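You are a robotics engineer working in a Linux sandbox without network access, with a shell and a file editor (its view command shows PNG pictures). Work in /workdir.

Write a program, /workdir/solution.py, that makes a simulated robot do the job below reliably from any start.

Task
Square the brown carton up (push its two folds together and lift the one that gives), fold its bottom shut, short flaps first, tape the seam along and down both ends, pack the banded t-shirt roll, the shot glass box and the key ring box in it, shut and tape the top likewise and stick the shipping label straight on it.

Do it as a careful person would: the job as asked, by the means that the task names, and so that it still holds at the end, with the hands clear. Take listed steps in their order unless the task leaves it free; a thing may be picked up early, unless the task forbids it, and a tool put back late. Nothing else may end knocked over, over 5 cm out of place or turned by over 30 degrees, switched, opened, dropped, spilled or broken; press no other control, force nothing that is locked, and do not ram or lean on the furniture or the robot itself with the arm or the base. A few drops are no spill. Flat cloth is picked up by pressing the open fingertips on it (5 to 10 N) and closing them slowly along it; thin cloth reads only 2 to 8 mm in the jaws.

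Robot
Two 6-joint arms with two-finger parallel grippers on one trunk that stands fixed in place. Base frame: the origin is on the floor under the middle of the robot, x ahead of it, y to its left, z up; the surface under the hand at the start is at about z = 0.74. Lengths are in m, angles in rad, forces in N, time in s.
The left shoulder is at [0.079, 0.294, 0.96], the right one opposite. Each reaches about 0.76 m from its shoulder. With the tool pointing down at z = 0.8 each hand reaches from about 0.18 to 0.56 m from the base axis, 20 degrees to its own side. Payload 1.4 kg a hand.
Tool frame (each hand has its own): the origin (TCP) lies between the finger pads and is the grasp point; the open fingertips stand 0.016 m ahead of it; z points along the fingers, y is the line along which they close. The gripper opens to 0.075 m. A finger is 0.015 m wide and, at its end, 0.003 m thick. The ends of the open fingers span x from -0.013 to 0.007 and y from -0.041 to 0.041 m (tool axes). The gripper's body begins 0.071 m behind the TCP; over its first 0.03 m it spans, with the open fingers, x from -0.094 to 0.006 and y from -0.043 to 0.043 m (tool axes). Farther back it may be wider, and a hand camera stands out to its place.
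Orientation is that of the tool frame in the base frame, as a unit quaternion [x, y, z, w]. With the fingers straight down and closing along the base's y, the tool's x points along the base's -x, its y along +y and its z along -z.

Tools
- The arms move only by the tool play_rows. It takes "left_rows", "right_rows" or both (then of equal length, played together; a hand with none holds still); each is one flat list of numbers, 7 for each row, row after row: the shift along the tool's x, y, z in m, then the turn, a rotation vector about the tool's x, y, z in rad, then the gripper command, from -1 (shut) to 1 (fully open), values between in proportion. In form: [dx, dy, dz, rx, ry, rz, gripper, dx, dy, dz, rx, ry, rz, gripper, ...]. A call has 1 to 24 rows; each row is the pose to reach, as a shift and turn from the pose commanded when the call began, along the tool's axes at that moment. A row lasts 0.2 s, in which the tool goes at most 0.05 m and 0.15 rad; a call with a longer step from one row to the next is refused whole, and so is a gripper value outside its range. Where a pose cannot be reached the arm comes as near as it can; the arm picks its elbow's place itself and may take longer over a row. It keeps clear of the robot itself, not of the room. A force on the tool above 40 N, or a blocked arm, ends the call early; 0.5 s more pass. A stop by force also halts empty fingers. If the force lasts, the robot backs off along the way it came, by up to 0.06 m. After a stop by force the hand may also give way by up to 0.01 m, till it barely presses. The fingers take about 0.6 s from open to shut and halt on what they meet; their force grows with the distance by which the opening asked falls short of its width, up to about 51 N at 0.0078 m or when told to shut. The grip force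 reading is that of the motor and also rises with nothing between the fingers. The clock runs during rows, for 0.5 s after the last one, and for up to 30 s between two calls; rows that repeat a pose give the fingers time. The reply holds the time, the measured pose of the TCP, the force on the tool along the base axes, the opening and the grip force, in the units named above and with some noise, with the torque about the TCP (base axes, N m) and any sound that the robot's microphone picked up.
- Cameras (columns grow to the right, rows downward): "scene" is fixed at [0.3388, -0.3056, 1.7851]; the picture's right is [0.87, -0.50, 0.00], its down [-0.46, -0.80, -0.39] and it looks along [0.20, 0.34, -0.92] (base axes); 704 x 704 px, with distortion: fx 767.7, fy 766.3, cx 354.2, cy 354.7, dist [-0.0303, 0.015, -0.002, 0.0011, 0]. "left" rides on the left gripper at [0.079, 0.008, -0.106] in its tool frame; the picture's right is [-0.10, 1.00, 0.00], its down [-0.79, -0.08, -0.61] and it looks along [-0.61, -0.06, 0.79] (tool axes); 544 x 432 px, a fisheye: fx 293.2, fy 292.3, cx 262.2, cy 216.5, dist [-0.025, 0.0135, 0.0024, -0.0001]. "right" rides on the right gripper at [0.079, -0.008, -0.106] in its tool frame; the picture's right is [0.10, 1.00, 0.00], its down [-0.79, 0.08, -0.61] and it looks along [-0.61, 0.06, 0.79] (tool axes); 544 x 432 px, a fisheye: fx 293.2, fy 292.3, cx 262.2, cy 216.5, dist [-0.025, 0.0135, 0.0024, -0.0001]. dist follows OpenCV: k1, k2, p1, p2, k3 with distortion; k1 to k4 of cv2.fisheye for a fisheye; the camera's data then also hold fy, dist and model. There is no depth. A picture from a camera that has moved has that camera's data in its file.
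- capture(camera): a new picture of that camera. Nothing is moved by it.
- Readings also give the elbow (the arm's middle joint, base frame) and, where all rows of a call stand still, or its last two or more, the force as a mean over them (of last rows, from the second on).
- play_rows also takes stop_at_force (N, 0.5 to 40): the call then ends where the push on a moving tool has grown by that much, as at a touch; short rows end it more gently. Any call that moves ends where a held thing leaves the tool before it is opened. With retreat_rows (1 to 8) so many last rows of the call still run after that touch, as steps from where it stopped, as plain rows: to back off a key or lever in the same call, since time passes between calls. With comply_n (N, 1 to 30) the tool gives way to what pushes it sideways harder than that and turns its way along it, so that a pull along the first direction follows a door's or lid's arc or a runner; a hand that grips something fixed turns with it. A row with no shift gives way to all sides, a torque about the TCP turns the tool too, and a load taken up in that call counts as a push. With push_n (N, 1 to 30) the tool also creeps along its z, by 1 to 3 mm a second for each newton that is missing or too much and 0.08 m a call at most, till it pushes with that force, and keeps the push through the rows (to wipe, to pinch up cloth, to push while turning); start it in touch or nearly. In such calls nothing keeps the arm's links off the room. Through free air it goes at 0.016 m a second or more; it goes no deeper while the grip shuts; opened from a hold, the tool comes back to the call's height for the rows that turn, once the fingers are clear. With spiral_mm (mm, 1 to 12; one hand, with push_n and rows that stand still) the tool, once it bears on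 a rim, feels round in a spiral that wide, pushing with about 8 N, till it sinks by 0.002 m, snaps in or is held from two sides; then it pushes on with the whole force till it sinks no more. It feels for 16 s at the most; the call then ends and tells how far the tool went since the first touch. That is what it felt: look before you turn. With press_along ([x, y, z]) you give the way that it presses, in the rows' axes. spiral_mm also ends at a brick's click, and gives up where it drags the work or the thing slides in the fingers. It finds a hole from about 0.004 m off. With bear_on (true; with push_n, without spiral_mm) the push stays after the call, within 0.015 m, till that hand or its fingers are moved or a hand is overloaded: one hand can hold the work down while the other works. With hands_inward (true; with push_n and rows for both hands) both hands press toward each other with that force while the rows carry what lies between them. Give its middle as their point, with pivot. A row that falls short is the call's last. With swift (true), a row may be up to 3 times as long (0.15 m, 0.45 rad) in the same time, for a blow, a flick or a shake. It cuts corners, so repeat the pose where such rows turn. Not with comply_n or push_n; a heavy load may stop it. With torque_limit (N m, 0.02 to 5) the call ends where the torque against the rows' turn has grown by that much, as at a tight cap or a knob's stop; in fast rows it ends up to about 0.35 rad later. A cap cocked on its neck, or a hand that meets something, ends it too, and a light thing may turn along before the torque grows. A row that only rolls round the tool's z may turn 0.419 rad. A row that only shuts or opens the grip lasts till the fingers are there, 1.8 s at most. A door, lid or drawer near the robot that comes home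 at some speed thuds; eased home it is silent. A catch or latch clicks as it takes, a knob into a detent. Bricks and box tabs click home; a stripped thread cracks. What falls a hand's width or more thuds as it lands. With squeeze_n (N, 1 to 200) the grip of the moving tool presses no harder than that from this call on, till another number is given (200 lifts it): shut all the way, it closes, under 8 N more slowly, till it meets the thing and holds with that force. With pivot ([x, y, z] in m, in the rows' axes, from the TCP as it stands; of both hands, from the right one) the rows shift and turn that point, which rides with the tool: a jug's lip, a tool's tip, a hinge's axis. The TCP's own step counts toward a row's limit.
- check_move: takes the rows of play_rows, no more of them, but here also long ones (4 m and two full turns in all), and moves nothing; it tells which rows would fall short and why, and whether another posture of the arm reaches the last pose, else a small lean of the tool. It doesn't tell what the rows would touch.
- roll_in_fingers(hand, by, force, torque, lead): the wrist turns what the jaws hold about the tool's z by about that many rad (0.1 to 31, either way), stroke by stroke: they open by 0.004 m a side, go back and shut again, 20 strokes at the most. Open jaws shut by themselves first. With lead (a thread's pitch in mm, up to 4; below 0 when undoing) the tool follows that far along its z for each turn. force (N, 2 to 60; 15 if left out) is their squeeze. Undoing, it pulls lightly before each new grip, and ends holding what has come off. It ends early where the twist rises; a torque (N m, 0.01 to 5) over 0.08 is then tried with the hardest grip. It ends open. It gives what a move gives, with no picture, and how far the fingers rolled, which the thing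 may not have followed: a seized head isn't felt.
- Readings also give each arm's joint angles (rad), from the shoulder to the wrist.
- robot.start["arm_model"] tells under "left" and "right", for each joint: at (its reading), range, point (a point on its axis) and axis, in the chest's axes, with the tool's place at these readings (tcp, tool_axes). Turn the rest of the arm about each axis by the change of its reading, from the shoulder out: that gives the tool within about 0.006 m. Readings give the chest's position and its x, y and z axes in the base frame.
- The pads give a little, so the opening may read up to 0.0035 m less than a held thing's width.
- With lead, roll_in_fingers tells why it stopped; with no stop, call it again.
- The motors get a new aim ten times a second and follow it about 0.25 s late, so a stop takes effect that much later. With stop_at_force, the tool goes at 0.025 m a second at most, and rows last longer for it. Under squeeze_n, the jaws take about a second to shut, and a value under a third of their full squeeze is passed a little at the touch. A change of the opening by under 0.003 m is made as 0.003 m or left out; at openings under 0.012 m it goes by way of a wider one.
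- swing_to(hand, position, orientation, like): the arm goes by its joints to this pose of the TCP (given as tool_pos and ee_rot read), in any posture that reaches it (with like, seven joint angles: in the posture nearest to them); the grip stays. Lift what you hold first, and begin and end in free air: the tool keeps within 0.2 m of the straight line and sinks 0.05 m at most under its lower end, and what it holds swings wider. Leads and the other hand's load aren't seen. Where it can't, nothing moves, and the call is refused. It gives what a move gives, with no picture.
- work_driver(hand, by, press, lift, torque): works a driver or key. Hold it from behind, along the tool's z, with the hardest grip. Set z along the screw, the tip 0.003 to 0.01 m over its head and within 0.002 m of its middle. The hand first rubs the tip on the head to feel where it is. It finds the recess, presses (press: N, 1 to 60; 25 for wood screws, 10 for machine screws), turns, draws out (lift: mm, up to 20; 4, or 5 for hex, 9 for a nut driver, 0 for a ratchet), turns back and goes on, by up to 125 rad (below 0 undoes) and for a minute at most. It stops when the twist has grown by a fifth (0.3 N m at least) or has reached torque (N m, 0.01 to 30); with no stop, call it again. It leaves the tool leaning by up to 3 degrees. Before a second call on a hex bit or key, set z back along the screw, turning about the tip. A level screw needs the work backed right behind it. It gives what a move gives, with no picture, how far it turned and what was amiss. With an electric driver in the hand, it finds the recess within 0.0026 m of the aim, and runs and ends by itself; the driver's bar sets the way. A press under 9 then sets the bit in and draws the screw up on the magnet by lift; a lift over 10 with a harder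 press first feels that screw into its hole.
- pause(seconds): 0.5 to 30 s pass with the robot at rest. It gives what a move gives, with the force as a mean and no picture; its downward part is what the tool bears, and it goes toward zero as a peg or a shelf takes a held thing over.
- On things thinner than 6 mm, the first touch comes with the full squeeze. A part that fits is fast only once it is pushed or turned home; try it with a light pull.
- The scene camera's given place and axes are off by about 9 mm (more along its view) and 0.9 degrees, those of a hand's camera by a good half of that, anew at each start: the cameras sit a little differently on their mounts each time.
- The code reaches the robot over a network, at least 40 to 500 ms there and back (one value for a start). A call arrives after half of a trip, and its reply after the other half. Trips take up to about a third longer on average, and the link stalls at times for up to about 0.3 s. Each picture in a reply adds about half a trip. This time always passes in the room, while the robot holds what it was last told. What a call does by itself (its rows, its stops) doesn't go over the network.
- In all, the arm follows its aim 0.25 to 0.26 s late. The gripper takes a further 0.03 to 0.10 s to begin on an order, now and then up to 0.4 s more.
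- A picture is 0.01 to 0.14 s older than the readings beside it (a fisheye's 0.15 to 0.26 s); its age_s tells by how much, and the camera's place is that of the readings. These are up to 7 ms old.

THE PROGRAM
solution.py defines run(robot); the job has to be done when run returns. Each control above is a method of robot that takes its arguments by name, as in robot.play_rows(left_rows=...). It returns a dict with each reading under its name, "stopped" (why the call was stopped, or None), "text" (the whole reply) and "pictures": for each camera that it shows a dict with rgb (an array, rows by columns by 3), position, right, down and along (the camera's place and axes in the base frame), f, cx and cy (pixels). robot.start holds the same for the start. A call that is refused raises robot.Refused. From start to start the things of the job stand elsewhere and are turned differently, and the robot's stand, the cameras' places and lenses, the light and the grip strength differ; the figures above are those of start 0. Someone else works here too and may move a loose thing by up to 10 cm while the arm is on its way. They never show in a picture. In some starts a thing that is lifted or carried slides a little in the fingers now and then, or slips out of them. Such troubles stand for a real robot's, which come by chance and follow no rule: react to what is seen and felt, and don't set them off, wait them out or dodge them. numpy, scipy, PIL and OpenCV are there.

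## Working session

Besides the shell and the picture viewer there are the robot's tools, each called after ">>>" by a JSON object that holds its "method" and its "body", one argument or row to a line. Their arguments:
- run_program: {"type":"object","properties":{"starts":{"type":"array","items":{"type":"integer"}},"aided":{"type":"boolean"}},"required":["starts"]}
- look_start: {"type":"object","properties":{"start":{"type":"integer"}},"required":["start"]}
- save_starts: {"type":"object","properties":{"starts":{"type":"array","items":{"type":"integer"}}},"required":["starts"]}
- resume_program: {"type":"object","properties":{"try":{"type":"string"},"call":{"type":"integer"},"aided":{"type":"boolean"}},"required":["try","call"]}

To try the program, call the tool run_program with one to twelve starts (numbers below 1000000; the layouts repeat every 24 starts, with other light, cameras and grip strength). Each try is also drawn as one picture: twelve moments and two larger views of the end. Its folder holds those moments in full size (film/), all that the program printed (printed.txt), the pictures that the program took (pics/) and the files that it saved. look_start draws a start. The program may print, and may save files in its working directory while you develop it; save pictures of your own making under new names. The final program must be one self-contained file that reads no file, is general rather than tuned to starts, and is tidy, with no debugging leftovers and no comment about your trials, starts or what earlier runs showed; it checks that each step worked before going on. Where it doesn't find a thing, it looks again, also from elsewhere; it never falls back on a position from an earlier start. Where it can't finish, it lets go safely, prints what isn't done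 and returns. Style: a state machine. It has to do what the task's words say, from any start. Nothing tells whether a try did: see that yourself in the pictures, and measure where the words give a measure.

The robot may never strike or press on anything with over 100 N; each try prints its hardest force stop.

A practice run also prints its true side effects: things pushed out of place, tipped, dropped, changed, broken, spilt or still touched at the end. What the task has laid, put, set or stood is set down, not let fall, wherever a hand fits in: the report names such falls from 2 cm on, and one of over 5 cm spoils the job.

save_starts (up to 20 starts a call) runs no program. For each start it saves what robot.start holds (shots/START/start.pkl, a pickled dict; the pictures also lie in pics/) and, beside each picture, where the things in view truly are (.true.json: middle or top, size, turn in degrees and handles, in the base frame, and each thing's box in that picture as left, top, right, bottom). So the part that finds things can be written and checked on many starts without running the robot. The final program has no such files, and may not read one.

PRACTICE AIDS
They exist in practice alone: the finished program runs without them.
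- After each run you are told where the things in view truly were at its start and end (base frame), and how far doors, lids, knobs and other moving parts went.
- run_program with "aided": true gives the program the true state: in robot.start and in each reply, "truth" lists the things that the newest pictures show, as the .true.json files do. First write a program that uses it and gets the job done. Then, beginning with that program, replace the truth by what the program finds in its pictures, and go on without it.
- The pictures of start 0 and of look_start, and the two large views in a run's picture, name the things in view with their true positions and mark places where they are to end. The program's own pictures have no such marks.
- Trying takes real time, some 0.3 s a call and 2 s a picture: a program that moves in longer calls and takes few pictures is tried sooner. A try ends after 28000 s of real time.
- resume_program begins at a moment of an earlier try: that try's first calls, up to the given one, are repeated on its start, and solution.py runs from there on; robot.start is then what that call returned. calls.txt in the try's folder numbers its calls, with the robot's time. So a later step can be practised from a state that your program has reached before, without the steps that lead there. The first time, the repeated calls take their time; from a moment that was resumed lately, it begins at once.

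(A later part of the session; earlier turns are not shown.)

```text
truly, parts that move: brown carton back wall turns from 90 (shut) to 0 (open) degrees: 178 at the start, 45 to 178 on the way, 90.5 at the end; brown carton right bottom flap turns from 90 (shut) to 0 (open) degrees: -0 at the start, -1.4 to 91.6 on the way, 89.7 at the end; brown carton front bottom flap turns from 90 (shut) to 0 (open) degrees: 0 at the start, -8.3 to 90.3 on the way, 90 at the end; brown carton back bottom flap turns from 90 (shut) to 0 (open) degrees: 0 at the start, -12.4 to 90.3 on the way, 90 at the end; brown carton left bottom flap turns from 90 (shut) to 0 (open) degrees: 0 at the start, -0.1 to 94.1 on the way, 89.7 at the end; brown carton back top flap turns from 90 (shut) to 0 (open) degrees: 0 at the start, -1.2 to 90.3 on the way, 90 at the end; brown carton left wall turns from 90 (shut) to 0 (open) degrees: 2 at the start, 2 to 135 on the way, 89.5 at the end; brown carton left top flap turns from 90 (shut) to 0 (open) degrees: 0 at the start, 0 to 92.2 on the way, 89.7 at the end
tape: the tape does not take hold

start 114: the program ran to its end; ended at 1131 s after 593 calls; force stops 0; side effects: none; picture: runs/116_start114/film.png
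truly, at the start (base frame, m): banded t-shirt roll middle [0.338, 0.311, 0.76], turned 33.0 degrees; brown carton inside top [0.448, 0.053, 0.818], turned 162.0 degrees; shot glass box middle [0.274, -0.146, 0.762], turned -15.0 degrees; key ring box middle [0.525, -0.222, 0.753], turned 140.0 degrees; shipping label middle [0.653, -0.15, 0.815], turned -78.0 degrees; silicone wrap middle [0.422, -0.398, 0.772], turned -90.0 degrees; white shot glass middle [0.417, -0.676, 0.78], turned -90.0 degrees; oven rack middle [0.482, -0.54, 0.799], turned -90.0 degrees; brown carton back bottom flap middle [0.32, 0.143, 0.751], turned to 0.0 degrees (shut 90.0, open 0.0); brown carton back wall middle [0.291, 0.058, 0.751], turned to 178.0 degrees (shut 90.0, open 0.0); silicone wrap middle [0.505, -0.398, 0.772], turned -90.0 degrees; silicone wrap middle [0.422, -0.315, 0.772], turned -90.0 degrees; brown carton back top flap middle [0.263, -0.026, 0.751], turned to 0.0 degrees (shut 90.0, open 0.0); brown carton front bottom flap middle [0.462, 0.095, 0.742], turned to 0.0 degrees (shut 90.0, open 0.0); brown carton right top flap middle [0.236, -0.013, 0.744], turned to -0.0 degrees (shut 90.0, open 0.0); brown carton left bottom flap middle [0.489, 0.082, 0.748], turned to 0.0 degrees (shut 90.0, open 0.0)
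truly, at the end (base frame, m): brown carton middle [0.392, 0.085, 0.792], turned 24.0 degrees; shipping label middle [0.415, 0.035, 0.845], turned -65.0 degrees; silicone wrap middle [0.422, -0.398, 0.772], turned -90.0 degrees; silicone wrap middle [0.422, -0.315, 0.772], turned -90.0 degrees; folded printed t-shirt middle [0.338, 0.566, 0.792], turned -90.0 degrees; folded printed t-shirt middle [0.344, 0.56, 0.771], turned -89.0 degrees; silicone wrap middle [0.505, -0.398, 0.772], turned -90.0 degrees; folded printed t-shirt middle [0.347, 0.564, 0.75], turned -91.0 degrees; silicone wrap middle [0.505, -0.315, 0.772], turned -90.0 degrees; oven rack middle [0.482, -0.54, 0.799], turned -90.0 degrees; brown carton front top flap middle [0.407, 0.05, 0.843], turned to 90.2 degrees (shut 90.0, open 0.0); white shot glass middle [0.417, -0.676, 0.78], turned -90.0 degrees; brown carton left top flap middle [0.361, -0.013, 0.839], turned to 89.9 degrees (shut 90.0, open 0.0); brown carton left wall middle [0.326, -0.029, 0.792], turned to 89.6 degrees (shut 90.0, open 0.0); brown carton right top flap middle [0.486, 0.043, 0.839], turned to 89.9 degrees (shut 90.0, open 0.0); hold-down cross middle [0.624, -0.375, 0.748], turned -87.0 degrees
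truly, parts that move: brown carton back bottom flap turns from 90 (shut) to 0 (open) degrees: 0 at the start, -6.4 to 90.3 on the way, 89.9 at the end; brown carton back wall turns from 90 (shut) to 0 (open) degrees: 178 at the start, 45 to 178 on the way, 90.4 at the end; brown carton back top flap turns from 90 (shut) to 0 (open) degrees: 0 at the start, -2.5 to 90.3 on the way, 90.1 at the end; brown carton front bottom flap turns from 90 (shut) to 0 (open) degrees: 0 at the start, -7.3 to 90.3 on the way, 90 at the end; brown carton right top flap turns from 90 (shut) to 0 (open) degrees: -0 at the start, -1.2 to 94.3 on the way, 89.9 at the end; brown carton left bottom flap turns from 90 (shut) to 0 (open) degrees: 0 at the start, -0.8 to 95.3 on the way, 89.7 at the end; brown carton right bottom flap turns from 90 (shut) to 0 (open) degrees: -0 at the start, -1.8 to 91.5 on the way, 89.7 at the end; brown carton right wall turns from 90 (shut) to 0 (open) degrees: 2 at the start, 2 to 135 on the way, 89.6 at the end

start 115: the program ran to its end; ended at 1075 s after 568 calls; force stops 0; side effects: none; picture: runs/116_start115/film.png
truly, at the start (base frame, m): banded t-shirt roll middle [0.439, 0.286, 0.76], turned 1.0 degrees; brown carton inside top [0.314, 0.09, 0.818], turned -116.0 degrees; shot glass box middle [0.415, -0.228, 0.762], turned -164.0 degrees; key ring box middle [0.59, -0.007, 0.753], turned -12.0 degrees; shipping label middle [0.599, -0.257, 0.815], turned -106.0 degrees; brown carton left bottom flap middle [0.291, 0.134, 0.748], turned to 0.0 degrees (shut 90.0, open 0.0); brown carton back wall middle [0.288, -0.065, 0.751], turned to 178.0 degrees (shut 90.0, open 0.0); brown carton back top flap middle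 [0.368, -0.104, 0.751], turned to 0.0 degrees (shut 90.0, open 0.0); brown carton left wall middle [0.367, 0.097, 0.748], turned to 2.0 degrees (shut 90.0, open 0.0); brown carton front bottom flap middle [0.274, 0.109, 0.742], turned to 0.0 degrees (shut 90.0, open 0.0); brown carton back bottom flap middle [0.208, -0.026, 0.751], turned to 0.0 degrees (shut 90.0, open 0.0); brown carton left top flap middle [0.443, 0.06, 0.748], turned to 0.0 degrees (shut 90.0, open 0.0); brown carton front top flap middle [0.433, 0.031, 0.742], turned to 0.0 degrees (shut 90.0, open 0.0); silicone wrap middle [0.422, -0.365, 0.772], turned -90.0 degrees; silicone wrap middle [0.505, -0.365, 0.772], turned -90.0 degrees; label feeder middle [0.624, -0.265, 0.777], turned -106.0 degrees
truly, at the end (base frame, m): brown carton middle [0.394, 0.085, 0.792], turned 24.0 degrees; shipping label middle [0.418, 0.037, 0.845], turned -66.0 degrees; folded printed t-shirt middle [0.338, 0.516, 0.792], turned -90.0 degrees; silicone wrap middle [0.422, -0.365, 0.772], turned -90.0 degrees; folded printed t-shirt middle [0.344, 0.51, 0.771], turned -89.0 degrees; silicone wrap middle [0.422, -0.448, 0.772], turned -90.0 degrees; folded printed t-shirt middle [0.347, 0.514, 0.75], turned -91.0 degrees; silicone wrap middle [0.505, -0.365, 0.772], turned -90.0 degrees; silicone wrap middle [0.505, -0.448, 0.772], turned -90.0 degrees; oven rack middle [0.482, -0.59, 0.799], turned -90.0 degrees; brown carton front top flap middle [0.41, 0.05, 0.843], turned to 90.2 degrees (shut 90.0, open 0.0); brown carton left top flap middle [0.363, -0.013, 0.839], turned to 89.9 degrees (shut 90.0, open 0.0); brown carton left wall middle [0.328, -0.028, 0.792], turned to 89.4 degrees (shut 90.0, open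 0.0); white shot glass middle [0.417, -0.726, 0.78], turned -90.0 degrees; label feeder middle [0.624, -0.265, 0.777], turned -106.0 degrees; brown carton right top flap middle [0.489, 0.043, 0.839], turned to 89.9 degrees (shut 90.0, open 0.0)
truly, parts that move: brown carton left bottom flap turns from 90 (shut) to 0 (open) degrees: 0 at the start, -2.5 to 99.8 on the way, 89.7 at the end; brown carton back wall turns from 90 (shut) to 0 (open) degrees: 178 at the start, 45 to 178 on the way, 90.6 at the end; brown carton back top flap turns from 90 (shut) to 0 (open) degrees: 0 at the start, -3 to 90.3 on the way, 90.1 at the end; brown carton left wall turns from 90 (shut) to 0 (open) degrees: 2 at the start, 2 to 135 on the way, 89.4 at the end; brown carton front bottom flap turns from 90 (shut) to 0 (open) degrees: 0 at the start, -9.2 to 90.3 on the way, 90 at the end; brown carton back bottom flap turns from 90 (shut) to 0 (open) degrees: 0 at the start, -11 to 90.3 on the way, 90 at the end; brown carton left top flap turns from 90 (shut) to 0 (open) degrees: 0 at the start, 0 to 94.9 on the way, 89.9 at the end; brown carton front top flap turns from 90 (shut) to 0 (open) degrees: 0 at the start, -0.4 to 90.3 on the way, 90.2 at the end

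start 116: the program ran to its end; ended at 1059 s after 544 calls; force stops 0; side effects: none; picture: runs/116_start116/film.png
truly, at the start (base frame, m): banded t-shirt roll middle [0.25, 0.261, 0.76], turned -138.0 degrees; brown carton inside top [0.456, 0.095, 0.818], turned -91.0 degrees; shot glass box middle [0.406, -0.25, 0.762], turned -49.0 degrees; key ring box middle [0.284, -0.082, 0.753], turned -60.0 degrees; shipping label middle [0.61, -0.246, 0.815], turned -63.0 degrees; brown carton back bottom flap middle [0.41, -0.054, 0.751], turned to 0.0 degrees (shut 90.0, open 0.0); brown carton left bottom flap middle [0.416, 0.126, 0.748], turned to 0.0 degrees (shut 90.0, open 0.0); silicone wrap middle [0.422, -0.365, 0.772], turned -90.0 degrees; brown carton back wall middle [0.499, -0.055, 0.751], turned to 178.0 degrees (shut 90.0, open 0.0); brown carton front bottom flap middle [0.412, 0.096, 0.742], turned to 0.0 degrees (shut 90.0, open 0.0); silicone wrap middle [0.505, -0.365, 0.772], turned -90.0 degrees; brown carton left wall middle [0.501, 0.125, 0.748], turned to 2.0 degrees (shut 90.0, open 0.0); brown carton back top flap middle [0.588, -0.056, 0.751], turned to 0.0 degrees (shut 90.0, open 0.0); silicone wrap middle [0.422, -0.448, 0.772], turned -90.0 degrees; label feeder middle [0.633, -0.234, 0.777], turned -63.0 degrees; silicone wrap middle [0.505, -0.448, 0.772], turned -90.0 degrees
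truly, at the end (base frame, m): brown carton middle [0.389, 0.075, 0.792], turned 25.0 degrees; shipping label middle [0.418, 0.028, 0.845], turned -64.0 degrees; folded printed t-shirt middle [0.338, 0.516, 0.792], turned -90.0 degrees; silicone wrap middle [0.422, -0.365, 0.772], turned -90.0 degrees; silicone wrap middle [0.422, -0.448, 0.772], turned -90.0 degrees; folded printed t-shirt middle [0.344, 0.51, 0.771], turned -89.0 degrees; folded printed t-shirt middle [0.347, 0.514, 0.75], turned -91.0 degrees; silicone wrap middle [0.505, -0.365, 0.772], turned -90.0 degrees; silicone wrap middle [0.505, -0.448, 0.772], turned -90.0 degrees; oven rack middle [0.482, -0.59, 0.799], turned -90.0 degrees; brown carton front top flap middle [0.405, 0.041, 0.843], turned to 90.2 degrees (shut 90.0, open 0.0); brown carton left top flap middle [0.36, -0.023, 0.839], turned to 89.9 degrees (shut 90.0, open 0.0); brown carton left wall middle [0.326, -0.04, 0.792], turned to 89.5 degrees (shut 90.0, open 0.0); brown carton back top flap middle [0.439, -0.028, 0.843], turned to 90.1 degrees (shut 90.0, open 0.0); brown carton back wall middle [0.456, -0.063, 0.792], turned to 90.5 degrees (shut 90.0, open 0.0); white shot glass middle [0.417, -0.726, 0.78], turned -90.0 degrees
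truly, parts that move: brown carton back bottom flap turns from 90 (shut) to 0 (open) degrees: 0 at the start, -7.1 to 90.3 on the way, 89.9 at the end; brown carton left bottom flap turns from 90 (shut) to 0 (open) degrees: 0 at the start, -2.5 to 95.2 on the way, 89.7 at the end; brown carton back wall turns from 90 (shut) to 0 (open) degrees: 178 at the start, 45 to 178 on the way, 90.5 at the end; brown carton front bottom flap turns from 90 (shut) to 0 (open) degrees: 0 at the start, -7.4 to 90.3 on the way, 90 at the end; brown carton left wall turns from 90 (shut) to 0 (open) degrees: 2 at the start, 2 to 135 on the way, 89.5 at the end; brown carton back top flap turns from 90 (shut) to 0 (open) degrees: 0 at the start, -2.4 to 90.3 on the way, 90.1 at the end; brown carton front top flap turns from 90 (shut) to 0 (open) degrees: 0 at the start, -1.8 to 90.3 on the way, 90.2 at the end; brown carton left top flap turns from 90 (shut) to 0 (open) degrees: 0 at the start, 0 to 92.3 on the way, 89.9 at the end

start 117: the program ran to its end; ended at 1340 s after 611 calls; force stops 0; side effects: none; picture: runs/116_start117/film.png
truly, at the start (base frame, m): banded t-shirt roll middle [0.303, 0.324, 0.76], turned -118.0 degrees; brown carton inside top [0.449, 0.107, 0.818], turned -69.0 degrees; shot glass box middle [0.379, -0.121, 0.762], turned 1.0 degrees; key ring box middle [0.526, -0.218, 0.753], turned 67.0 degrees; shipping label middle [0.65, -0.19, 0.815], turned -94.0 degrees; brown carton left bottom flap middle [0.4, 0.121, 0.748], turned to 0.0 degrees (shut 90.0, open 0.0); silicone wrap middle [0.472, -0.398, 0.772], turned -90.0 degrees; brown carton front bottom flap middle [0.407, 0.091, 0.742], turned to 0.0 degrees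 (shut 90.0, open 0.0); silicone wrap middle [0.472, -0.315, 0.772], turned -90.0 degrees; brown carton left wall middle [0.479, 0.151, 0.748], turned to 2.0 degrees (shut 90.0, open 0.0); silicone wrap middle [0.555, -0.398, 0.772], turned -90.0 degrees; oven rack middle [0.532, -0.54, 0.799], turned -90.0 degrees; white shot glass middle [0.467, -0.676, 0.78], turned -90.0 degrees; silicone wrap middle [0.555, -0.315, 0.772], turned -90.0 degrees; brown carton back bottom flap middle [0.461, -0.049, 0.751], turned to 0.0 degrees (shut 90.0, open 0.0); brown carton left top flap middle [0.559, 0.181, 0.748], turned to 0.0 degrees (shut 90.0, open 0.0)
truly, at the end (base frame, m): brown carton middle [0.399, 0.086, 0.792], turned 25.0 degrees; shipping label middle [0.424, 0.039, 0.845], turned -63.0 degrees; silicone wrap middle [0.472, -0.398, 0.772], turned -90.0 degrees; silicone wrap middle [0.472, -0.315, 0.772], turned -90.0 degrees; folded printed t-shirt middle [0.388, 0.566, 0.792], turned -90.0 degrees; folded printed t-shirt middle [0.394, 0.56, 0.771], turned -89.0 degrees; folded printed t-shirt middle [0.397, 0.565, 0.75], turned -91.0 degrees; silicone wrap middle [0.555, -0.398, 0.772], turned -90.0 degrees; silicone wrap middle [0.555, -0.315, 0.772], turned -90.0 degrees; oven rack middle [0.532, -0.54, 0.799], turned -90.0 degrees; brown carton front top flap middle [0.415, 0.052, 0.843], turned to 90.2 degrees (shut 90.0, open 0.0); white shot glass middle [0.467, -0.676, 0.78], turned -90.0 degrees; brown carton left top flap middle [0.369, -0.012, 0.839], turned to 89.9 degrees (shut 90.0, open 0.0); brown carton left wall middle [0.335, -0.028, 0.792], turned to 89.3 degrees (shut 90.0, open 0.0); brown carton back wall middle [0.465, -0.053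, 0.792], turned to 90.7 degrees (shut 90.0, open 0.0); brown carton back top flap middle [0.449, -0.018, 0.843], turned to 90.1 degrees (shut 90.0, open 0.0)
truly, parts that move: brown carton left bottom flap turns from 90 (shut) to 0 (open) degrees: 0 at the start, -0.7 to 95.6 on the way, 89.7 at the end; brown carton front bottom flap turns from 90 (shut) to 0 (open) degrees: 0 at the start, -5.9 to 90.3 on the way, 90 at the end; brown carton left wall turns from 90 (shut) to 0 (open) degrees: 2 at the start, 2 to 135 on the way, 89.3 at the end; brown carton back bottom flap turns from 90 (shut) to 0 (open) degrees: 0 at the start, -7.4 to 90.3 on the way, 90 at the end; brown carton left top flap turns from 90 (shut) to 0 (open) degrees: 0 at the start, 0 to 90 on the way, 89.9 at the end; brown carton right bottom flap turns from 90 (shut) to 0 (open) degrees: -0 at the start, -0.6 to 90 on the way, 89.7 at the end; brown carton back wall turns from 90 (shut) to 0 (open) degrees: 178 at the start, 45 to 178 on the way, 90.7 at the end; brown carton front top flap turns from 90 (shut) to 0 (open) degrees: 0 at the start, -0.3 to 90.3 on the way, 90.2 at the end
park: stopped in row 1 (right hand): the held thing left the tool; the commanded pose is now the measured one
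park: stopped in row 3 (right hand): the held thing left the tool; the commanded pose is now the measured one

start 118: the program ran to its end; ended at 1155 s after 535 calls; force stops 0; side effects: none; picture: runs/116_start118/film.png
truly, at the start (base frame, m): banded t-shirt roll middle [0.267, 0.275, 0.76], turned 89.0 degrees; brown carton inside top [0.472, 0.141, 0.818], turned -113.0 degrees; shot glass box middle [0.496, -0.223, 0.762], turned -95.0 degrees; key ring box middle [0.357, -0.139, 0.753], turned -72.0 degrees; shipping label middle [0.595, -0.177, 0.815], turned -110.0 degrees; silicone wrap middle [0.422, -0.398, 0.772], turned -90.0 degrees; brown carton left bottom flap middle [0.446, 0.184, 0.748], turned to 0.0 degrees (shut 90.0, open 0.0); brown carton front bottom flap middle [0.431, 0.158, 0.742], turned to 0.0 degrees (shut 90.0, open 0.0); oven rack middle [0.482, -0.54, 0.799], turned -90.0 degrees; white shot glass middle [0.417, -0.676, 0.78], turned -90.0 degrees; brown carton back bottom flap middle [0.373, 0.02, 0.751], turned to 0.0 degrees (shut 90.0, open 0.0); silicone wrap middle [0.505, -0.398, 0.772], turned -90.0 degrees; silicone wrap middle [0.422, -0.315, 0.772], turned -90.0 degrees; brown carton left wall middle [0.525, 0.151, 0.748], turned to 2.0 degrees (shut 90.0, open 0.0); brown carton right bottom flap middle [0.365, -0.009, 0.744], turned to -0.0 degrees (shut 90.0, open 0.0); brown carton back wall middle [0.455, -0.015, 0.751], turned to 178.0 degrees (shut 90.0, open 0.0)
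truly, at the end (base frame, m): brown carton middle [0.394, 0.084, 0.792], turned 25.0 degrees; shipping label middle [0.415, 0.034, 0.845], turned -65.0 degrees; silicone wrap middle [0.422, -0.398, 0.772], turned -90.0 degrees; silicone wrap middle [0.422, -0.315, 0.772], turned -90.0 degrees; folded printed t-shirt middle [0.338, 0.566, 0.792], turned -90.0 degrees; folded printed t-shirt middle [0.344, 0.56, 0.771], turned -89.0 degrees; folded printed t-shirt middle [0.347, 0.564, 0.75], turned -91.0 degrees; silicone wrap middle [0.505, -0.398, 0.772], turned -90.0 degrees; silicone wrap middle [0.505, -0.315, 0.772], turned -90.0 degrees; oven rack middle [0.482, -0.54, 0.799], turned -90.0 degrees; white shot glass middle [0.417, -0.676, 0.78], turned -90.0 degrees; brown carton front top flap middle [0.41, 0.05, 0.843], turned to 90.2 degrees (shut 90.0, open 0.0); brown carton left top flap middle [0.364, -0.014, 0.839], turned to 89.9 degrees (shut 90.0, open 0.0); brown carton left wall middle [0.329, -0.03, 0.792], turned to 89.6 degrees (shut 90.0, open 0.0); red tape gun middle [0.601, 0.353, 0.769], turned -3.0 degrees; brown carton back top flap middle [0.443, -0.02, 0.843], turned to 90.1 degrees (shut 90.0, open 0.0)
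truly, parts that move: brown carton left bottom flap turns from 90 (shut) to 0 (open) degrees: 0 at the start, -3.3 to 96.8 on the way, 89.7 at the end; brown carton front bottom flap turns from 90 (shut) to 0 (open) degrees: 0 at the start, -6.6 to 90.3 on the way, 90 at the end; brown carton back bottom flap turns from 90 (shut) to 0 (open) degrees: 0 at the start, -7 to 90.3 on the way, 90 at the end; brown carton left wall turns from 90 (shut) to 0 (open) degrees: 2 at the start, 2 to 135 on the way, 89.6 at the end; brown carton right bottom flap turns from 90 (shut) to 0 (open) degrees: -0 at the start, -0.1 to 93 on the way, 89.7 at the end; brown carton back wall turns from 90 (shut) to 0 (open) degrees: 178 at the start, 45 to 178 on the way, 90.4 at the end; brown carton right wall turns from 90 (shut) to 0 (open) degrees: 2 at the start, 2 to 135 on the way, 89.6 at the end; brown carton right top flap turns from 90 (shut) to 0 (open) degrees: -0 at the start, -3.2 to 94.1 on the way, 89.9 at the end

start 119: the program ran to its end; ended at 1392 s after 664 calls; force stops 0; side effects: none; picture: runs/116_start119/film.png
truly, at the start (base frame, m): banded t-shirt roll middle [0.37, 0.351, 0.76], turned 17.0 degrees; brown carton inside top [0.496, 0.154, 0.818], turned -105.0 degrees; shot glass box middle [0.292, -0.109, 0.762], turned -66.0 degrees; key ring box middle [0.47, -0.163, 0.753], turned -14.0 degrees; shipping label middle [0.599, -0.224, 0.815], turned -92.0 degrees; silicone wrap middle [0.422, -0.398, 0.772], turned -90.0 degrees; brown carton left bottom flap middle [0.464, 0.193, 0.748], turned to 0.0 degrees (shut 90.0, open 0.0); brown carton front bottom flap middle [0.453, 0.165, 0.742], turned to 0.0 degrees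 (shut 90.0, open 0.0); silicone wrap middle [0.422, -0.315, 0.772], turned -90.0 degrees; brown carton back bottom flap middle [0.414, 0.02, 0.751], turned to 0.0 degrees (shut 90.0, open 0.0); brown carton left wall middle [0.546, 0.172, 0.748], turned to 2.0 degrees (shut 90.0, open 0.0); brown carton right bottom flap middle [0.411, -0.01, 0.744], turned to -0.0 degrees (shut 90.0, open 0.0); silicone wrap middle [0.505, -0.398, 0.772], turned -90.0 degrees; oven rack middle [0.482, -0.54, 0.799], turned -90.0 degrees; brown carton back wall middle [0.5, -0.002, 0.751], turned to 178.0 degrees (shut 90.0, open 0.0); silicone wrap middle [0.505, -0.315, 0.772], turned -90.0 degrees
truly, at the end (base frame, m): brown carton middle [0.401, 0.075, 0.792], turned 28.0 degrees; shipping label middle [0.431, 0.02, 0.846], turned -62.0 degrees; silicone wrap middle [0.422, -0.398, 0.772], turned -90.0 degrees; folded printed t-shirt middle [0.338, 0.566, 0.792], turned -90.0 degrees; silicone wrap middle [0.422, -0.315, 0.772], turned -90.0 degrees; folded printed t-shirt middle [0.344, 0.56, 0.771], turned -89.0 degrees; folded printed t-shirt middle [0.347, 0.564, 0.75], turned -91.0 degrees; silicone wrap middle [0.505, -0.398, 0.772], turned -90.0 degrees; silicone wrap middle [0.505, -0.315, 0.772], turned -90.0 degrees; oven rack middle [0.482, -0.54, 0.799], turned -90.0 degrees; white shot glass middle [0.417, -0.676, 0.78], turned -90.0 degrees; brown carton front top flap middle [0.418, 0.041, 0.843], turned to 90.0 degrees (shut 90.0, open 0.0); brown carton left wall middle [0.342, -0.043, 0.792], turned to 89.4 degrees (shut 90.0, open 0.0); brown carton left top flap middle [0.376, -0.024, 0.839], turned to 89.7 degrees (shut 90.0, open 0.0); brown carton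 right top flap middle [0.498, 0.039, 0.839], turned to 89.7 degrees (shut 90.0, open 0.0); brown carton back top flap middle [0.456, -0.027, 0.843], turned to 89.9 degrees (shut 90.0, open 0.0)
truly, parts that move: brown carton left bottom flap turns from 90 (shut) to 0 (open) degrees: 0 at the start, -2.1 to 95 on the way, 89.7 at the end; brown carton front bottom flap turns from 90 (shut) to 0 (open) degrees: 0 at the start, -5.7 to 90.3 on the way, 90 at the end; brown carton back bottom flap turns from 90 (shut) to 0 (open) degrees: 0 at the start, -5.8 to 90.3 on the way, 90 at the end; brown carton left wall turns from 90 (shut) to 0 (open) degrees: 2 at the start, 2 to 135 on the way, 89.4 at the end; brown carton right bottom flap turns from 90 (shut) to 0 (open) degrees: -0 at the start, -0 to 94 on the way, 89.7 at the end; brown carton back wall turns from 90 (shut) to 0 (open) degrees: 178 at the start, 45 to 178 on the way, 90.6 at the end; brown carton right wall turns from 90 (shut) to 0 (open) degrees: 2 at the start, 2 to 135 on the way, 89.4 at the end; brown carton right top flap turns from 90 (shut) to 0 (open) degrees: -0 at the start, -0 to 95.4 on the way, 89.7 at the end
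tape: the tape does not take hold

start 120: the program ran to its end; ended at 1087 s after 568 calls; force stops 0; side effects: none; picture: runs/116_start120/film.png
truly, at the start (base frame, m): banded t-shirt roll middle [0.368, 0.309, 0.76], turned 27.0 degrees; brown carton inside top [0.519, 0.143, 0.818], turned -118.0 degrees; shot glass box middle [0.532, -0.226, 0.762], turned -144.0 degrees; key ring box middle [0.298, -0.115, 0.753], turned 166.0 degrees; shipping label middle [0.698, -0.099, 0.815], turned -119.0 degrees; brown carton left bottom flap middle [0.498, 0.189, 0.748], turned to 0.0 degrees (shut 90.0, open 0.0); brown carton front bottom flap middle [0.48, 0.164, 0.742], turned to 0.0 degrees (shut 90.0, open 0.0); brown carton back bottom flap middle [0.41, 0.031, 0.751], turned to 0.0 degrees (shut 90.0, open 0.0); silicone wrap middle [0.472, -0.398, 0.772], turned -90.0 degrees; brown carton right bottom flap middle [0.4, 0.003, 0.744], turned to -0.0 degrees (shut 90.0, open 0.0); brown carton left wall middle [0.573, 0.149, 0.748], turned to 2.0 degrees (shut 90.0, open 0.0); silicone wrap middle [0.472, -0.315, 0.772], turned -90.0 degrees; brown carton back wall middle [0.489, -0.01, 0.751], turned to 178.0 degrees (shut 90.0, open 0.0); brown carton right wall middle [0.475, -0.037, 0.744], turned to 2.0 degrees (shut 90.0, open 0.0); silicone wrap middle [0.555, -0.398, 0.772], turned -90.0 degrees; white shot glass middle [0.467, -0.676, 0.78], turned -90.0 degrees
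truly, at the end (base frame, m): brown carton middle [0.388, 0.077, 0.792], turned 25.0 degrees; shipping label middle [0.416, 0.033, 0.845], turned -64.0 degrees; folded printed t-shirt middle [0.388, 0.566, 0.792], turned -90.0 degrees; silicone wrap middle [0.472, -0.398, 0.772], turned -90.0 degrees; folded printed t-shirt middle [0.394, 0.56, 0.771], turned -89.0 degrees; silicone wrap middle [0.472, -0.315, 0.772], turned -90.0 degrees; folded printed t-shirt middle [0.397, 0.564, 0.75], turned -91.0 degrees; silicone wrap middle [0.555, -0.398, 0.772], turned -90.0 degrees; silicone wrap middle [0.555, -0.315, 0.772], turned -90.0 degrees; oven rack middle [0.532, -0.54, 0.799], turned -90.0 degrees; brown carton front top flap middle [0.404, 0.042, 0.843], turned to 90.2 degrees (shut 90.0, open 0.0); brown carton left top flap middle [0.358, -0.021, 0.839], turned to 89.9 degrees (shut 90.0, open 0.0); brown carton left wall middle [0.324, -0.037, 0.792], turned to 89.4 degrees (shut 90.0, open 0.0); white shot glass middle [0.467, -0.676, 0.78], turned -90.0 degrees; brown carton back top flap middle [0.437, -0.027, 0.843], turned to 90.1 degrees (shut 90.0, open 0.0); brown carton back wall middle [0.453, -0.062, 0.792], turned to 90.6 degrees (shut 90.0, open 0.0)
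truly, parts that move: brown carton left bottom flap turns from 90 (shut) to 0 (open) degrees: 0 at the start, -2.4 to 97.2 on the way, 89.7 at the end; brown carton front bottom flap turns from 90 (shut) to 0 (open) degrees: 0 at the start, -7.4 to 90.3 on the way, 90 at the end; brown carton back bottom flap turns from 90 (shut) to 0 (open) degrees: 0 at the start, -7 to 90.3 on the way, 90 at the end; brown carton right bottom flap turns from 90 (shut) to 0 (open) degrees: -0 at the start, -0.2 to 94.2 on the way, 89.7 at the end; brown carton left wall turns from 90 (shut) to 0 (open) degrees: 2 at the start, 2 to 135 on the way, 89.4 at the end; brown carton back wall turns from 90 (shut) to 0 (open) degrees: 178 at the start, 45 to 178 on the way, 90.6 at the end; brown carton right wall turns from 90 (shut) to 0 (open) degrees: 2 at the start, 2 to 135 on the way, 89.4 at the end; brown carton right top flap turns from 90 (shut) to 0 (open) degrees: -0 at the start, -2.9 to 95.9 on the way, 89.9 at the end

start 121: the program ran to its end; ended at 1268 s after 564 calls; force stops 0; side effects: none; picture: runs/116_start121/film.png
truly, at the start (base frame, m): banded t-shirt roll middle [0.426, 0.372, 0.76], turned 81.0 degrees; brown carton inside top [0.511, 0.166, 0.818], turned -107.0 degrees; shot glass box middle [0.591, -0.168, 0.762], turned -99.0 degrees; key ring box middle [0.406, -0.133, 0.753], turned -25.0 degrees; shipping label middle [0.681, -0.152, 0.815], turned -90.0 degrees; white shot glass middle [0.467, -0.626, 0.78], turned -90.0 degrees; silicone wrap middle [0.472, -0.348, 0.772], turned -90.0 degrees; brown carton left bottom flap middle [0.481, 0.207, 0.748], turned to 0.0 degrees (shut 90.0, open 0.0); brown carton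 front bottom flap middle [0.468, 0.179, 0.742], turned to 0.0 degrees (shut 90.0, open 0.0); oven rack middle [0.532, -0.49, 0.799], turned -90.0 degrees; brown carton back bottom flap middle [0.424, 0.036, 0.751], turned to 0.0 degrees (shut 90.0, open 0.0); silicone wrap middle [0.555, -0.348, 0.772], turned -90.0 degrees; silicone wrap middle [0.472, -0.265, 0.772], turned -90.0 degrees; brown carton right bottom flap middle [0.419, 0.006, 0.744], turned to -0.0 degrees (shut 90.0, open 0.0); brown carton left wall middle [0.562, 0.182, 0.748], turned to 2.0 degrees (shut 90.0, open 0.0); brown carton back wall middle [0.509, 0.01, 0.751], turned to 178.0 degrees (shut 90.0, open 0.0)
truly, at the end (base frame, m): brown carton middle [0.385, 0.082, 0.792], turned 25.0 degrees; shipping label middle [0.408, 0.032, 0.845], turned -65.0 degrees; silicone wrap middle [0.472, -0.348, 0.772], turned -90.0 degrees; silicone wrap middle [0.472, -0.265, 0.772], turned -90.0 degrees; folded printed t-shirt middle [0.388, 0.616, 0.792], turned -90.0 degrees; folded printed t-shirt middle [0.394, 0.61, 0.771], turned -89.0 degrees; silicone wrap middle [0.555, -0.348, 0.772], turned -90.0 degrees; folded printed t-shirt middle [0.397, 0.615, 0.75], turned -91.0 degrees; oven rack middle [0.532, -0.49, 0.799], turned -90.0 degrees; white shot glass middle [0.467, -0.626, 0.78], turned -90.0 degrees; silicone wrap middle [0.555, -0.265, 0.772], turned -90.0 degrees; brown carton front top flap middle [0.4, 0.047, 0.843], turned to 90.2 degrees (shut 90.0, open 0.0); brown carton left top flap middle [0.355, -0.016, 0.839], turned to 89.9 degrees (shut 90.0, open 0.0); brown carton left wall middle [0.32, -0.033, 0.792], turned to 89.4 degrees (shut 90.0, open 0.0); brown carton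 back wall middle [0.45, -0.057, 0.792], turned to 90.6 degrees (shut 90.0, open 0.0); brown carton right top flap middle [0.48, 0.041, 0.839], turned to 89.9 degrees (shut 90.0, open 0.0)
truly, parts that move: brown carton left bottom flap turns from 90 (shut) to 0 (open) degrees: 0 at the start, -2.5 to 96.7 on the way, 89.7 at the end; brown carton front bottom flap turns from 90 (shut) to 0 (open) degrees: 0 at the start, -6.4 to 90.3 on the way, 90 at the end; brown carton back bottom flap turns from 90 (shut) to 0 (open) degrees: 0 at the start, -6.7 to 90.2 on the way, 90 at the end; brown carton right bottom flap turns from 90 (shut) to 0 (open) degrees: -0 at the start, -0.1 to 95.9 on the way, 89.7 at the end; brown carton left wall turns from 90 (shut) to 0 (open) degrees: 2 at the start, 2 to 135 on the way, 89.4 at the end; brown carton back wall turns from 90 (shut) to 0 (open) degrees: 178 at the start, 45 to 178 on the way, 90.6 at the end; brown carton right wall turns from 90 (shut) to 0 (open) degrees: 2 at the start, 2 to 135 on the way, 89.4 at the end; brown carton right top flap turns from 90 (shut) to 0 (open) degrees: -0 at the start, -1.3 to 96.4 on the way, 89.9 at the end

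start 122: the program ran to its end; ended at 1151 s after 569 calls; force stops 0; side effects: none; picture: runs/116_start122/film.png
truly, at the start (base frame, m): banded t-shirt roll middle [0.31, 0.284, 0.76], turned -67.0 degrees; brown carton inside top [0.416, 0.046, 0.818], turned -74.0 degrees; shot glass box middle [0.509, -0.247, 0.762], turned 134.0 degrees; key ring box middle [0.267, -0.152, 0.753], turned 75.0 degrees; shipping label middle [0.649, -0.244, 0.815], turned -104.0 degrees; brown carton left bottom flap middle [0.369, 0.064, 0.748], turned to 0.0 degrees (shut 90.0, open 0.0); silicone wrap middle [0.422, -0.448, 0.772], turned -90.0 degrees; brown carton front bottom flap middle [0.374, 0.034, 0.742], turned to 0.0 degrees (shut 90.0, open 0.0); brown carton left wall middle [0.45, 0.088, 0.748], turned to 2.0 degrees (shut 90.0, open 0.0); oven rack middle [0.482, -0.59, 0.799], turned -90.0 degrees; white shot glass middle [0.417, -0.726, 0.78], turned -90.0 degrees; silicone wrap middle [0.422, -0.365, 0.772], turned -90.0 degrees; silicone wrap middle [0.505, -0.448, 0.772], turned -90.0 degrees; brown carton left top flap middle [0.532, 0.112, 0.748], turned to 0.0 degrees (shut 90.0, open 0.0); silicone wrap middle [0.505, -0.365, 0.772], turned -90.0 degrees; brown carton front top flap middle [0.544, 0.084, 0.742], turned to 0.0 degrees (shut 90.0, open 0.0)
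truly, at the end (base frame, m): brown carton middle [0.392, 0.084, 0.792], turned 25.0 degrees; shipping label middle [0.417, 0.033, 0.845], turned -65.0 degrees; folded printed t-shirt middle [0.338, 0.516, 0.792], turned -90.0 degrees; folded printed t-shirt middle [0.344, 0.51, 0.771], turned -89.0 degrees; silicone wrap middle [0.422, -0.365, 0.772], turned -90.0 degrees; folded printed t-shirt middle [0.347, 0.514, 0.75], turned -91.0 degrees; silicone wrap middle [0.422, -0.448, 0.772], turned -90.0 degrees; silicone wrap middle [0.505, -0.365, 0.772], turned -90.0 degrees; silicone wrap middle [0.505, -0.448, 0.772], turned -90.0 degrees; brown carton front top flap middle [0.408, 0.05, 0.843], turned to 90.2 degrees (shut 90.0, open 0.0); oven rack middle [0.482, -0.59, 0.799], turned -90.0 degrees; brown carton left top flap middle [0.362, -0.014, 0.839], turned to 89.9 degrees (shut 90.0, open 0.0); brown carton left wall middle [0.327, -0.03, 0.792], turned to 89.3 degrees (shut 90.0, open 0.0); brown carton right top flap middle [0.487, 0.043, 0.839], turned to 89.9 degrees (shut 90.0, open 0.0); white shot glass middle [0.417, -0.726, 0.78], turned -90.0 degrees; brown carton back top flap middle [0.441, -0.02, 0.843], turned to 90.1 degrees (shut 90.0, open 0.0)
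truly, parts that move: brown carton left bottom flap turns from 90 (shut) to 0 (open) degrees: 0 at the start, -2.5 to 100.9 on the way, 89.7 at the end; brown carton front bottom flap turns from 90 (shut) to 0 (open) degrees: 0 at the start, -7.1 to 90.3 on the way, 90 at the end; brown carton left wall turns from 90 (shut) to 0 (open) degrees: 2 at the start, 2 to 135 on the way, 89.3 at the end; brown carton left top flap turns from 90 (shut) to 0 (open) degrees: 0 at the start, 0 to 94 on the way, 89.9 at the end; brown carton front top flap turns from 90 (shut) to 0 (open) degrees: 0 at the start, -0.9 to 90.3 on the way, 90.2 at the end; brown carton back bottom flap turns from 90 (shut) to 0 (open) degrees: 0 at the start, -7.6 to 90.3 on the way, 89.9 at the end; brown carton right bottom flap turns from 90 (shut) to 0 (open) degrees: -0 at the start, -0.3 to 93.7 on the way, 89.7 at the end; brown carton back wall turns from 90 (shut) to 0 (open) degrees: 178 at the start, 45 to 178 on the way, 90.7 at the end
```

```bash
cd /workdir; for s in 111 113 119; do echo "--- $s"; awk '/== tape/{p=1} /TROUBLE tape/{if(p)print; p=0} /== (turn_over|return_gun)/{p=0} p' runs/116_start$s/log.txt | grep -v "find_thing\|still_there\|>>" | cut -c1-190 | head -${N:-34}; done
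```

```text
--- 111
== tape #261 t=519
  #269 gun_grip: roller off [  3.6  -2.8 -17.2]
top -0.0008
  #272 gun_grip: roller off [  4.1  -2.9 -17.2]
  check wall #274 c [0.433 0.016 0.866] yaw 20.6 up 1.00 shear 1 flaps [90. 90. 90. 90.] true roller [-121.    8.  -45.]
roller [-112.952  -42.322] 1
  edge [30.454 12.255]
  check top #277 c [0.433 0.016 0.866] yaw 20.6 up 1.00 shear 1 flaps [90. 90. 90. 90.] true roller [-70.   4.  14.]
roller [-64.349  12.523] 3
  #280 gun_grip: roller off [  3.1  -2.1 -18.6]
  check mid #283 c [0.433 0.016 0.866] yaw 20.5 up 1.00 shear 1 flaps [90. 90. 90. 90.] true roller [53.  6. 13.]
roller [58.83   8.231] 7
  #286 gun_grip: roller off [  2.9  -2.  -18.1]
!!REACH tape 2088:down_far_end left -0.01 [0.098 1.266 0.242 0.306 0.431 0.651] [0.64  0.089 1.062]
far edge 0.215
  check down #295 c [0.434 0.013 0.866] yaw 20.6 up 1.00 shear 1 flaps [90. 90. 90. 90.] true roller [-25.  29.  12.]
roller [-25.45    5.174] 9
** TROUBLE tape #296 the tape does not take hold ['tape:2088', 'down_far_end:1580', 'expect:1531']
== tape #324 t=630
  #332 gun_grip: roller off [  4.   -2.3 -15.6]
top 0.0001
  #335 gun_grip: roller off [  4.4  -2.1 -16.1]
  check wall #337 c [0.445 0.013 0.866] yaw 20.1 up 1.00 shear 1 flaps [90. 90. 90. 90.] true roller [-121.    8.  -42.]
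roller [-107.396  -39.776] 1
  edge [27.831 12.43 ]
  check top #340 c [0.445 0.013 0.866] yaw 20.1 up 1.00 shear 1 flaps [90. 90. 90. 90.] true roller [-71.   3.  13.]
roller [-59.453  12.021] 4
  #343 gun_grip: roller off [  4.3  -1.6 -14.7]
  check mid #346 c [0.445 0.014 0.866] yaw 20.0 up 1.00 shear 1 flaps [90. 90. 90. 90.] true roller [45.  6. 13.]
roller [58.19   8.975] 9
  #349 gun_grip: roller off [  4.4  -1.4 -14.5]
!!REACH tape 2088:down_far_end left -0.02 [0.114 1.208 0.242 0.339 0.457 0.675] [0.633 0.081 1.093]
far edge 0.2
!!REACH tape 2088:down_far_end left -0.22 [0.086 1.339 0.242 0.218 0.429 0.664] [0.669 0.094 1.031]
--- 113
== tape #254 t=488
  #262 gun_grip: roller off [ 1.  -1.1 -6.1]
top -0.0014
  #265 gun_grip: roller off [ 0.3 -0.6 -6.5]
  check wall #267 c [0.432 0.009 0.866] yaw 24.1 up 1.00 shear 0 flaps [90. 90. 90. 90.] true roller [-121.   -1.  -48.]
roller [-112.639  -45.063] 1
  edge [28.066 13.145]
  check top #270 c [0.432 0.011 0.866] yaw 23.9 up 1.00 shear 0 flaps [90. 90. 90. 90.] true roller [-65.  -4.  12.]
roller [-62.848  12.124] 4
  #273 gun_grip: roller off [ 0.3 -0.6 -6.2]
  check mid #276 c [0.432 0.01  0.866] yaw 24.1 up 1.00 shear 0 flaps [90. 90. 90. 90.] true roller [57. -5. 12.]
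roller [58.564  9.89 ] 8
  #279 gun_grip: roller off [ 0.2 -0.2 -6.8]
far edge 0.23
  check down #291 c [0.431 0.011 0.867] yaw 24.1 up 1.00 shear 0 flaps [90. 90. 90. 90.] true roller [122.  -4. -52.]
roller [116.188 -48.939] 12
sounds Counter({'rip': 12, 'snap': 1})
  #300 scene find_carton c [0.431 0.01  0.865] yaw 23.9 up 1.00 shear 0 flaps [90. 90. 90. 90.] | off [ 0.2 -0.9 -1.2] -0.2 shear -0 flaps [ 0. -0.  0. -0.] (0.1s)
taped 1.0
== tape #452 t=874
  #460 gun_grip: roller off [ 1.5 -1.3 -8.2]
top -0.0023
  #463 gun_grip: roller off [ 7.2 -0.5 -6. ]
  check wall #465 c [0.431 0.015 0.792] yaw 24.5 up 1.00 shear -0 flaps [90. 90. 90. 90.] true roller [-122.   10.  -58.]
roller [-112.053  -47.895] 1
  edge [ -3.665 -43.832]
  edge [27.79  18.724]
  check top #469 c [0.431 0.015 0.792] yaw 24.5 up 1.00 shear -0 flaps [90. 90. 90. 90.] true roller [-65.  -2.  13.]
roller [-62.737  18.138] 5
** TROUBLE tape #470 the tape does not take hold ['tape:2082', 'up_near_end:1558', 'expect:1531']
== tape #498 t=962
  #506 gun_grip: roller off [ 2.6 -1.2 -8.8]
top -0.0012
  #509 gun_grip: roller off [  2.4  -0.9 -10.2]
--- 119
== tape #299 t=636
  #307 gun_grip: roller off [ 1.2 -0.1 -9.8]
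top 0.0
  #310 gun_grip: roller off [  0.2   0.4 -12.8]
  check wall #312 c [0.432 0.01  0.866] yaw 23.9 up 1.00 shear 1 flaps [90. 90. 90. 90.] true roller [-121.   11.  -48.]
roller [-112.963  -45.564] 1
  edge [27.669 11.567]
  check top #315 c [0.432 0.01  0.866] yaw 23.9 up 1.00 shear 1 flaps [90. 90. 90. 90.] true roller [-67.   5.  13.]
roller [-65.207  11.505] 5
  #318 gun_grip: roller off [  0.7   0.3 -11.9]
  check mid #321 c [0.432 0.01  0.866] yaw 23.9 up 1.00 shear 1 flaps [90. 90. 90. 90.] true roller [57.  7. 12.]
roller [59.089 10.722] 9
  #324 gun_grip: roller off [  0.6   0.5 -11.9]
far edge 0.225
  check down #335 c [0.431 0.01  0.866] yaw 23.9 up 1.00 shear 1 flaps [90. 90. 90. 90.] true roller [121.   5. -50.]
roller [116.026 -47.808] 13
sounds Counter({'rip': 13, 'snap': 1})
  #344 scene find_carton c [0.43  0.011 0.865] yaw 24.8 up 1.00 shear 0 flaps [90. 90. 90. 90.] | off [-1.4  0.5 -1.1] 0.8 shear -0 flaps [ 0. -0.  0. -0.] (0.1s)
taped 1.0
== tape #510 t=1081
  #518 gun_grip: roller off [  4.1  -0.1 -12.9]
top -0.003
  #521 gun_grip: roller off [  3.9   0.5 -12.5]
  check wall #523 c [0.43  0.017 0.792] yaw 24.5 up 1.00 shear -0 flaps [90. 90. 90. 90.] true roller [-119.    9.  -52.]
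roller [-111.385  -43.884] 1
  edge [ -3.063 -42.686]
  edge [20.83  20.167]
  check top #527 c [0.43  0.017 0.792] yaw 24.5 up 1.00 shear -0 flaps [90. 90. 90. 90.] true roller [-64.  -8.  12.]
roller [-61.782  19.026] 6
** TROUBLE tape #528 the tape does not take hold ['tape:2082', 'up_near_end:1558', 'expect:1531']
== tape #563 t=1192
  #571 gun_grip: roller off [  2.9  -0.1 -13.3]
top -0.0028
  #574 gun_grip: roller off [  3.2  -0.2 -13.3]
```

```bash
cd /workdir; awk '/== tape #324/{p=1} p' runs/116_start111/log.txt | grep -v "find_thing\|still_there" | cut -c1-170 | sed -n 14,75p; grep " tape " runs/116_start111/moves.txt | sed -n '/#284/,/#297/p' | cut -c1-190; grep -h ">>" runs/116_start113/log.txt | sed -n '/#46[0-9]/p'| cut -c1-150
```

```text
   >> #344 heard: rip, rip, rip
   >> #345 heard: rip, rip
  check mid #346 c [0.445 0.014 0.866] yaw 20.0 up 1.00 shear 1 flaps [90. 90. 90. 90.] true roller [45.  6. 13.]
roller [58.19   8.975] 9
  #349 gun_grip: roller off [  4.4  -1.4 -14.5]
!!REACH tape 2088:down_far_end left -0.02 [0.114 1.208 0.242 0.339 0.457 0.675] [0.633 0.081 1.093]
   >> #351 heard: snap, rip
far edge 0.2
!!REACH tape 2088:down_far_end left -0.22 [0.086 1.339 0.242 0.218 0.429 0.664] [0.669 0.094 1.031]
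   >> #352 heard: snap, rip, snap
!!REACH tape 2088:down_far_end left -0.27 [0.085 1.316 0.242 0.241 0.428 0.664] [0.671 0.095 1.044]
!!REACH tape 2088:down_far_end left -0.26 [0.085 1.327 0.242 0.23  0.428 0.664] [0.671 0.095 1.038]
  check down #355 c [0.442 0.015 0.866] yaw 21.8 up 1.00 shear 1 flaps [90. 90. 90. 90.] true roller [123.   9. -31.]
roller [140.893 -27.977] 11
!!REACH tape 2090:withdraw left -0.38 [0.062 1.181 0.242 0.212 0.452 0.711] [0.671 0.11  1.135]
** TROUBLE tape #356 the tape does not take hold ['tape:2088', 'down_far_end:1580', 'expect:1531']
!!REACH tape None:n<<module><_run_code<_run_module_as_main left 0.01 [0.063 1.127 0.373 0.146 0.462 0.697] [0.644 0.111 1.117]
== close #366 t=709
  #367 scene find_carton c [0.433 0.016 0.865] yaw 24.4 up 1.00 shear 0 flaps [90. 90. 90. 90.] | off [-0.9  1.6 -1.2] -0.2 shear -0 flaps [ 0. -0.  0. -0.] (0.1s)
  #368 scene find_carton c [0.433 0.016 0.865] yaw 24.4 up 1.00 shear 0 flaps [90. 90. 90. 90.] | off [-0.8  1.6 -1.2] -0.2 shear -0 flaps [ 0. -0.  0.  0.] (0.1s)
== shut_long #368 t=709
  #371 scene find_carton c [0.433 0.016 0.865] yaw 24.4 up 1.00 shear 0 flaps [90. 90. 90. 90.] | off [-1.   1.8 -1. ] -0.2 shear -0 flaps [ 0. -0.  0. -0.] (0.1s)
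  check shut #379 c [0.441 0.005 0.866] yaw 25.0 up 1.00 shear 1 flaps [90. 90. 90. 90.] 
  #383 scene find_held_shut c [0.439 0.011 0.865] yaw 25.3 up 1.00 shear 0 flaps [90. 90. 90. 90.] | off [-1.6  1.8 -1.2] -0.2 shear -0 flaps [ 0. -0.  0. -0.] (0.0s)
held [-0.02   0.022] [-0.007 -0.005]
== tape #383 t=736
  #391 gun_grip: roller off [  7.7  -1.2 -22.6]
top 0.0008
  #394 gun_grip: roller off [  8.9  -1.5 -21.1]
   >> #395 heard: rip
  check wall #396 c [0.441 0.01  0.866] yaw 25.5 up 1.00 shear 0 flaps [90. 90. 90. 90.] true roller [-120.   12.  -46.]
roller [-114.912  -44.007] 1
   >> #397 heard: rip
  edge [29.708 12.726]
   >> #398 heard: rip
  check top #399 c [0.441 0.01  0.866] yaw 25.5 up 1.00 shear 0 flaps [90. 90. 90. 90.] true roller [-73.   5.  13.]
roller [-67.701  12.201] 3
  #402 gun_grip: roller off [  8.2  -1.2 -22.3]
   >> #403 heard: rip, rip
   >> #404 heard: rip, rip
  check mid #405 c [0.441 0.01  0.866] yaw 25.4 up 1.00 shear 0 flaps [90. 90. 90. 90.] true roller [52.  7. 13.]
roller [58.224  9.256] 7
  #408 gun_grip: roller off [  8.1  -1.4 -21.7]
   >> #409 heard: rip
   >> #410 heard: rip
!!REACH tape 2088:down_far_end left -0.02 [0.076 1.24  0.242 0.362 0.476 0.628] [0.648 0.104 1.069]
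   >> #414 heard: rip
far edge 0.22
!!REACH tape 2088:down_far_end left 0.02 [0.078 1.175 0.388 0.28  0.478 0.629] [0.646 0.103 1.065]
   >> #415 heard: rip
   >> #416 heard: snap
  check down #418 c [0.441 0.01  0.866] yaw 25.5 up 1.00 shear 0 flaps [90. 90. 90. 90.] true roller [-26.  33.  12.]
roller [-25.915   6.05 ] 11
** TROUBLE tape #419 the tape does not take hold ['tape:2088', 'down_far_end:1580', 'expect:1531']
== close #431 t=821
  #432 scene find_carton c [0.439 0.012 0.865] yaw 25.3 up 1.00 shear 0 flaps [90. 90. 90. 90.] | off [-1.1  1.5 -1.2] -0.2 shear -0 flaps [ 0. -0.  0. -0.] (0.1s)
  #433 scene find_carton c [0.44  0.012 0.865] yaw 25.3 up 1.00 shear 0 flaps [90. 90. 90. 90.] | off [-1.   1.6 -1.2] -0.1 shear -0 flaps [ 0. -0.  0.  0.] (0.1s)
== shut_long #433 t=821
  #436 scene find_carton c [0.44  0.012 0.865] yaw 25.4 up 1.00 shear 0 flaps [90. 90. 90. 90.] | off [-0.9  1.8 -1. ] -0.0 shear -0 flaps [ 0. -0.  0. -0.] (0.1s)
  check shut #444 c [0.447 0.    0.866] yaw 25.6 up 1.00 shear 1 flaps [90. 90. 90. 90.] 
  #448 scene find_held_shut c [0.443 0.007 0.865] yaw 25.5 up 1.00 shear 0 flaps [90. 90. 90. 90.] | off [-1.6  1.7 -1.2] -0.4 shear -0 flaps [ 0. -0.  0. -0.] (0.0s)
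held [-0.019  0.021] [-0.008 -0.005]
#284 tape 2086 r 4 at [379 -10 960] F [-3 -3  0] q [ 0.68  0.24  0.    1.69  0.63  1.31 -0.33] gap 0.0695 miss 1
#285 tape 2087 r 9 at [376 -15 929] F [ 2  0 14] q [ 0.68  0.27  0.    1.76  0.57  1.32 -0.34] gap 0.0695 miss 8 STRAIN [ -2  66  57 119  27   0] 67
#287 tape 2088 l 5 at [ 627   81 1062] F [-9  1 -6] q [0.12 1.07 0.   0.59 0.22 0.46 0.59] gap 0.0218 miss 31
#288 tape 2088 l 1 at [ 629   86 1087] F [0 0 6] q [0.11 1.02 0.   0.67 0.03 0.46 0.68] gap 0.0218 miss 25 STRAIN [  4  32  14  31 -11 -77] 47
#289 tape 2088 l 1 at [ 632   87 1083] F [0 0 6] q [0.1  1.06 0.   0.6  0.09 0.46 0.68] gap 0.0218 miss 22 STRAIN [  1  40  -2  16 -12 -76] 45
#290 tape 2088 l 1 at [ 636   87 1068] F [-8  0  2] q [0.1  1.14 0.   0.48 0.18 0.45 0.68] gap 0.0218 miss 6 STRAIN [ -1  19  -4 -19  -8 -75] 34
#291 tape 2088 l 1 at [ 638   87 1051] F [1 0 1] q [0.1  1.23 0.   0.34 0.28 0.44 0.66] gap 0.0218 miss 11 STRAIN [ -5  41 -93   1   2 -58] 29
#292 tape 2088 l 6 at [ 599   72 1072] F [-9  1 -1] q [0.13 1.   0.   0.74 0.08 0.36 0.81] gap 0.0218 miss 50 STRAIN [  3  55 -36  19 -10 -34] 42
#293 tape 2088 l 13 at [ 556   64 1051] F [-4  1 -2] q [ 0.15  0.76  0.    1.24 -0.13  0.42  0.82] gap 0.0218 miss 20
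#294 tape 2088 l 7 at [ 553   63 1041] F [3 2 8] q [ 0.16  0.77  0.    1.3  -0.24  0.41  0.91] gap 0.0218 miss 41 STRAIN [  24   42   21  -34   -9 -135] 51
#296 tape 2090 l 6 at [ 558   66 1069] F [ 0  1 -8] q [ 0.15  0.75  0.    1.21 -0.12  0.42  0.87] gap 0.0218 miss 17 STRAIN [  7 -38 -37  15 -21  82] 32
#297 tape None l 1 at [ 559   67 1068] F [-9  1 -7] q [ 0.15  0.75  0.    1.21 -0.11  0.42  0.86] gap 0.0218 miss 2
   >> #464 heard: rip
   >> #466 heard: snap, rip, rip, snap
   >> #467 heard: rip
   >> #468 heard: rip
```

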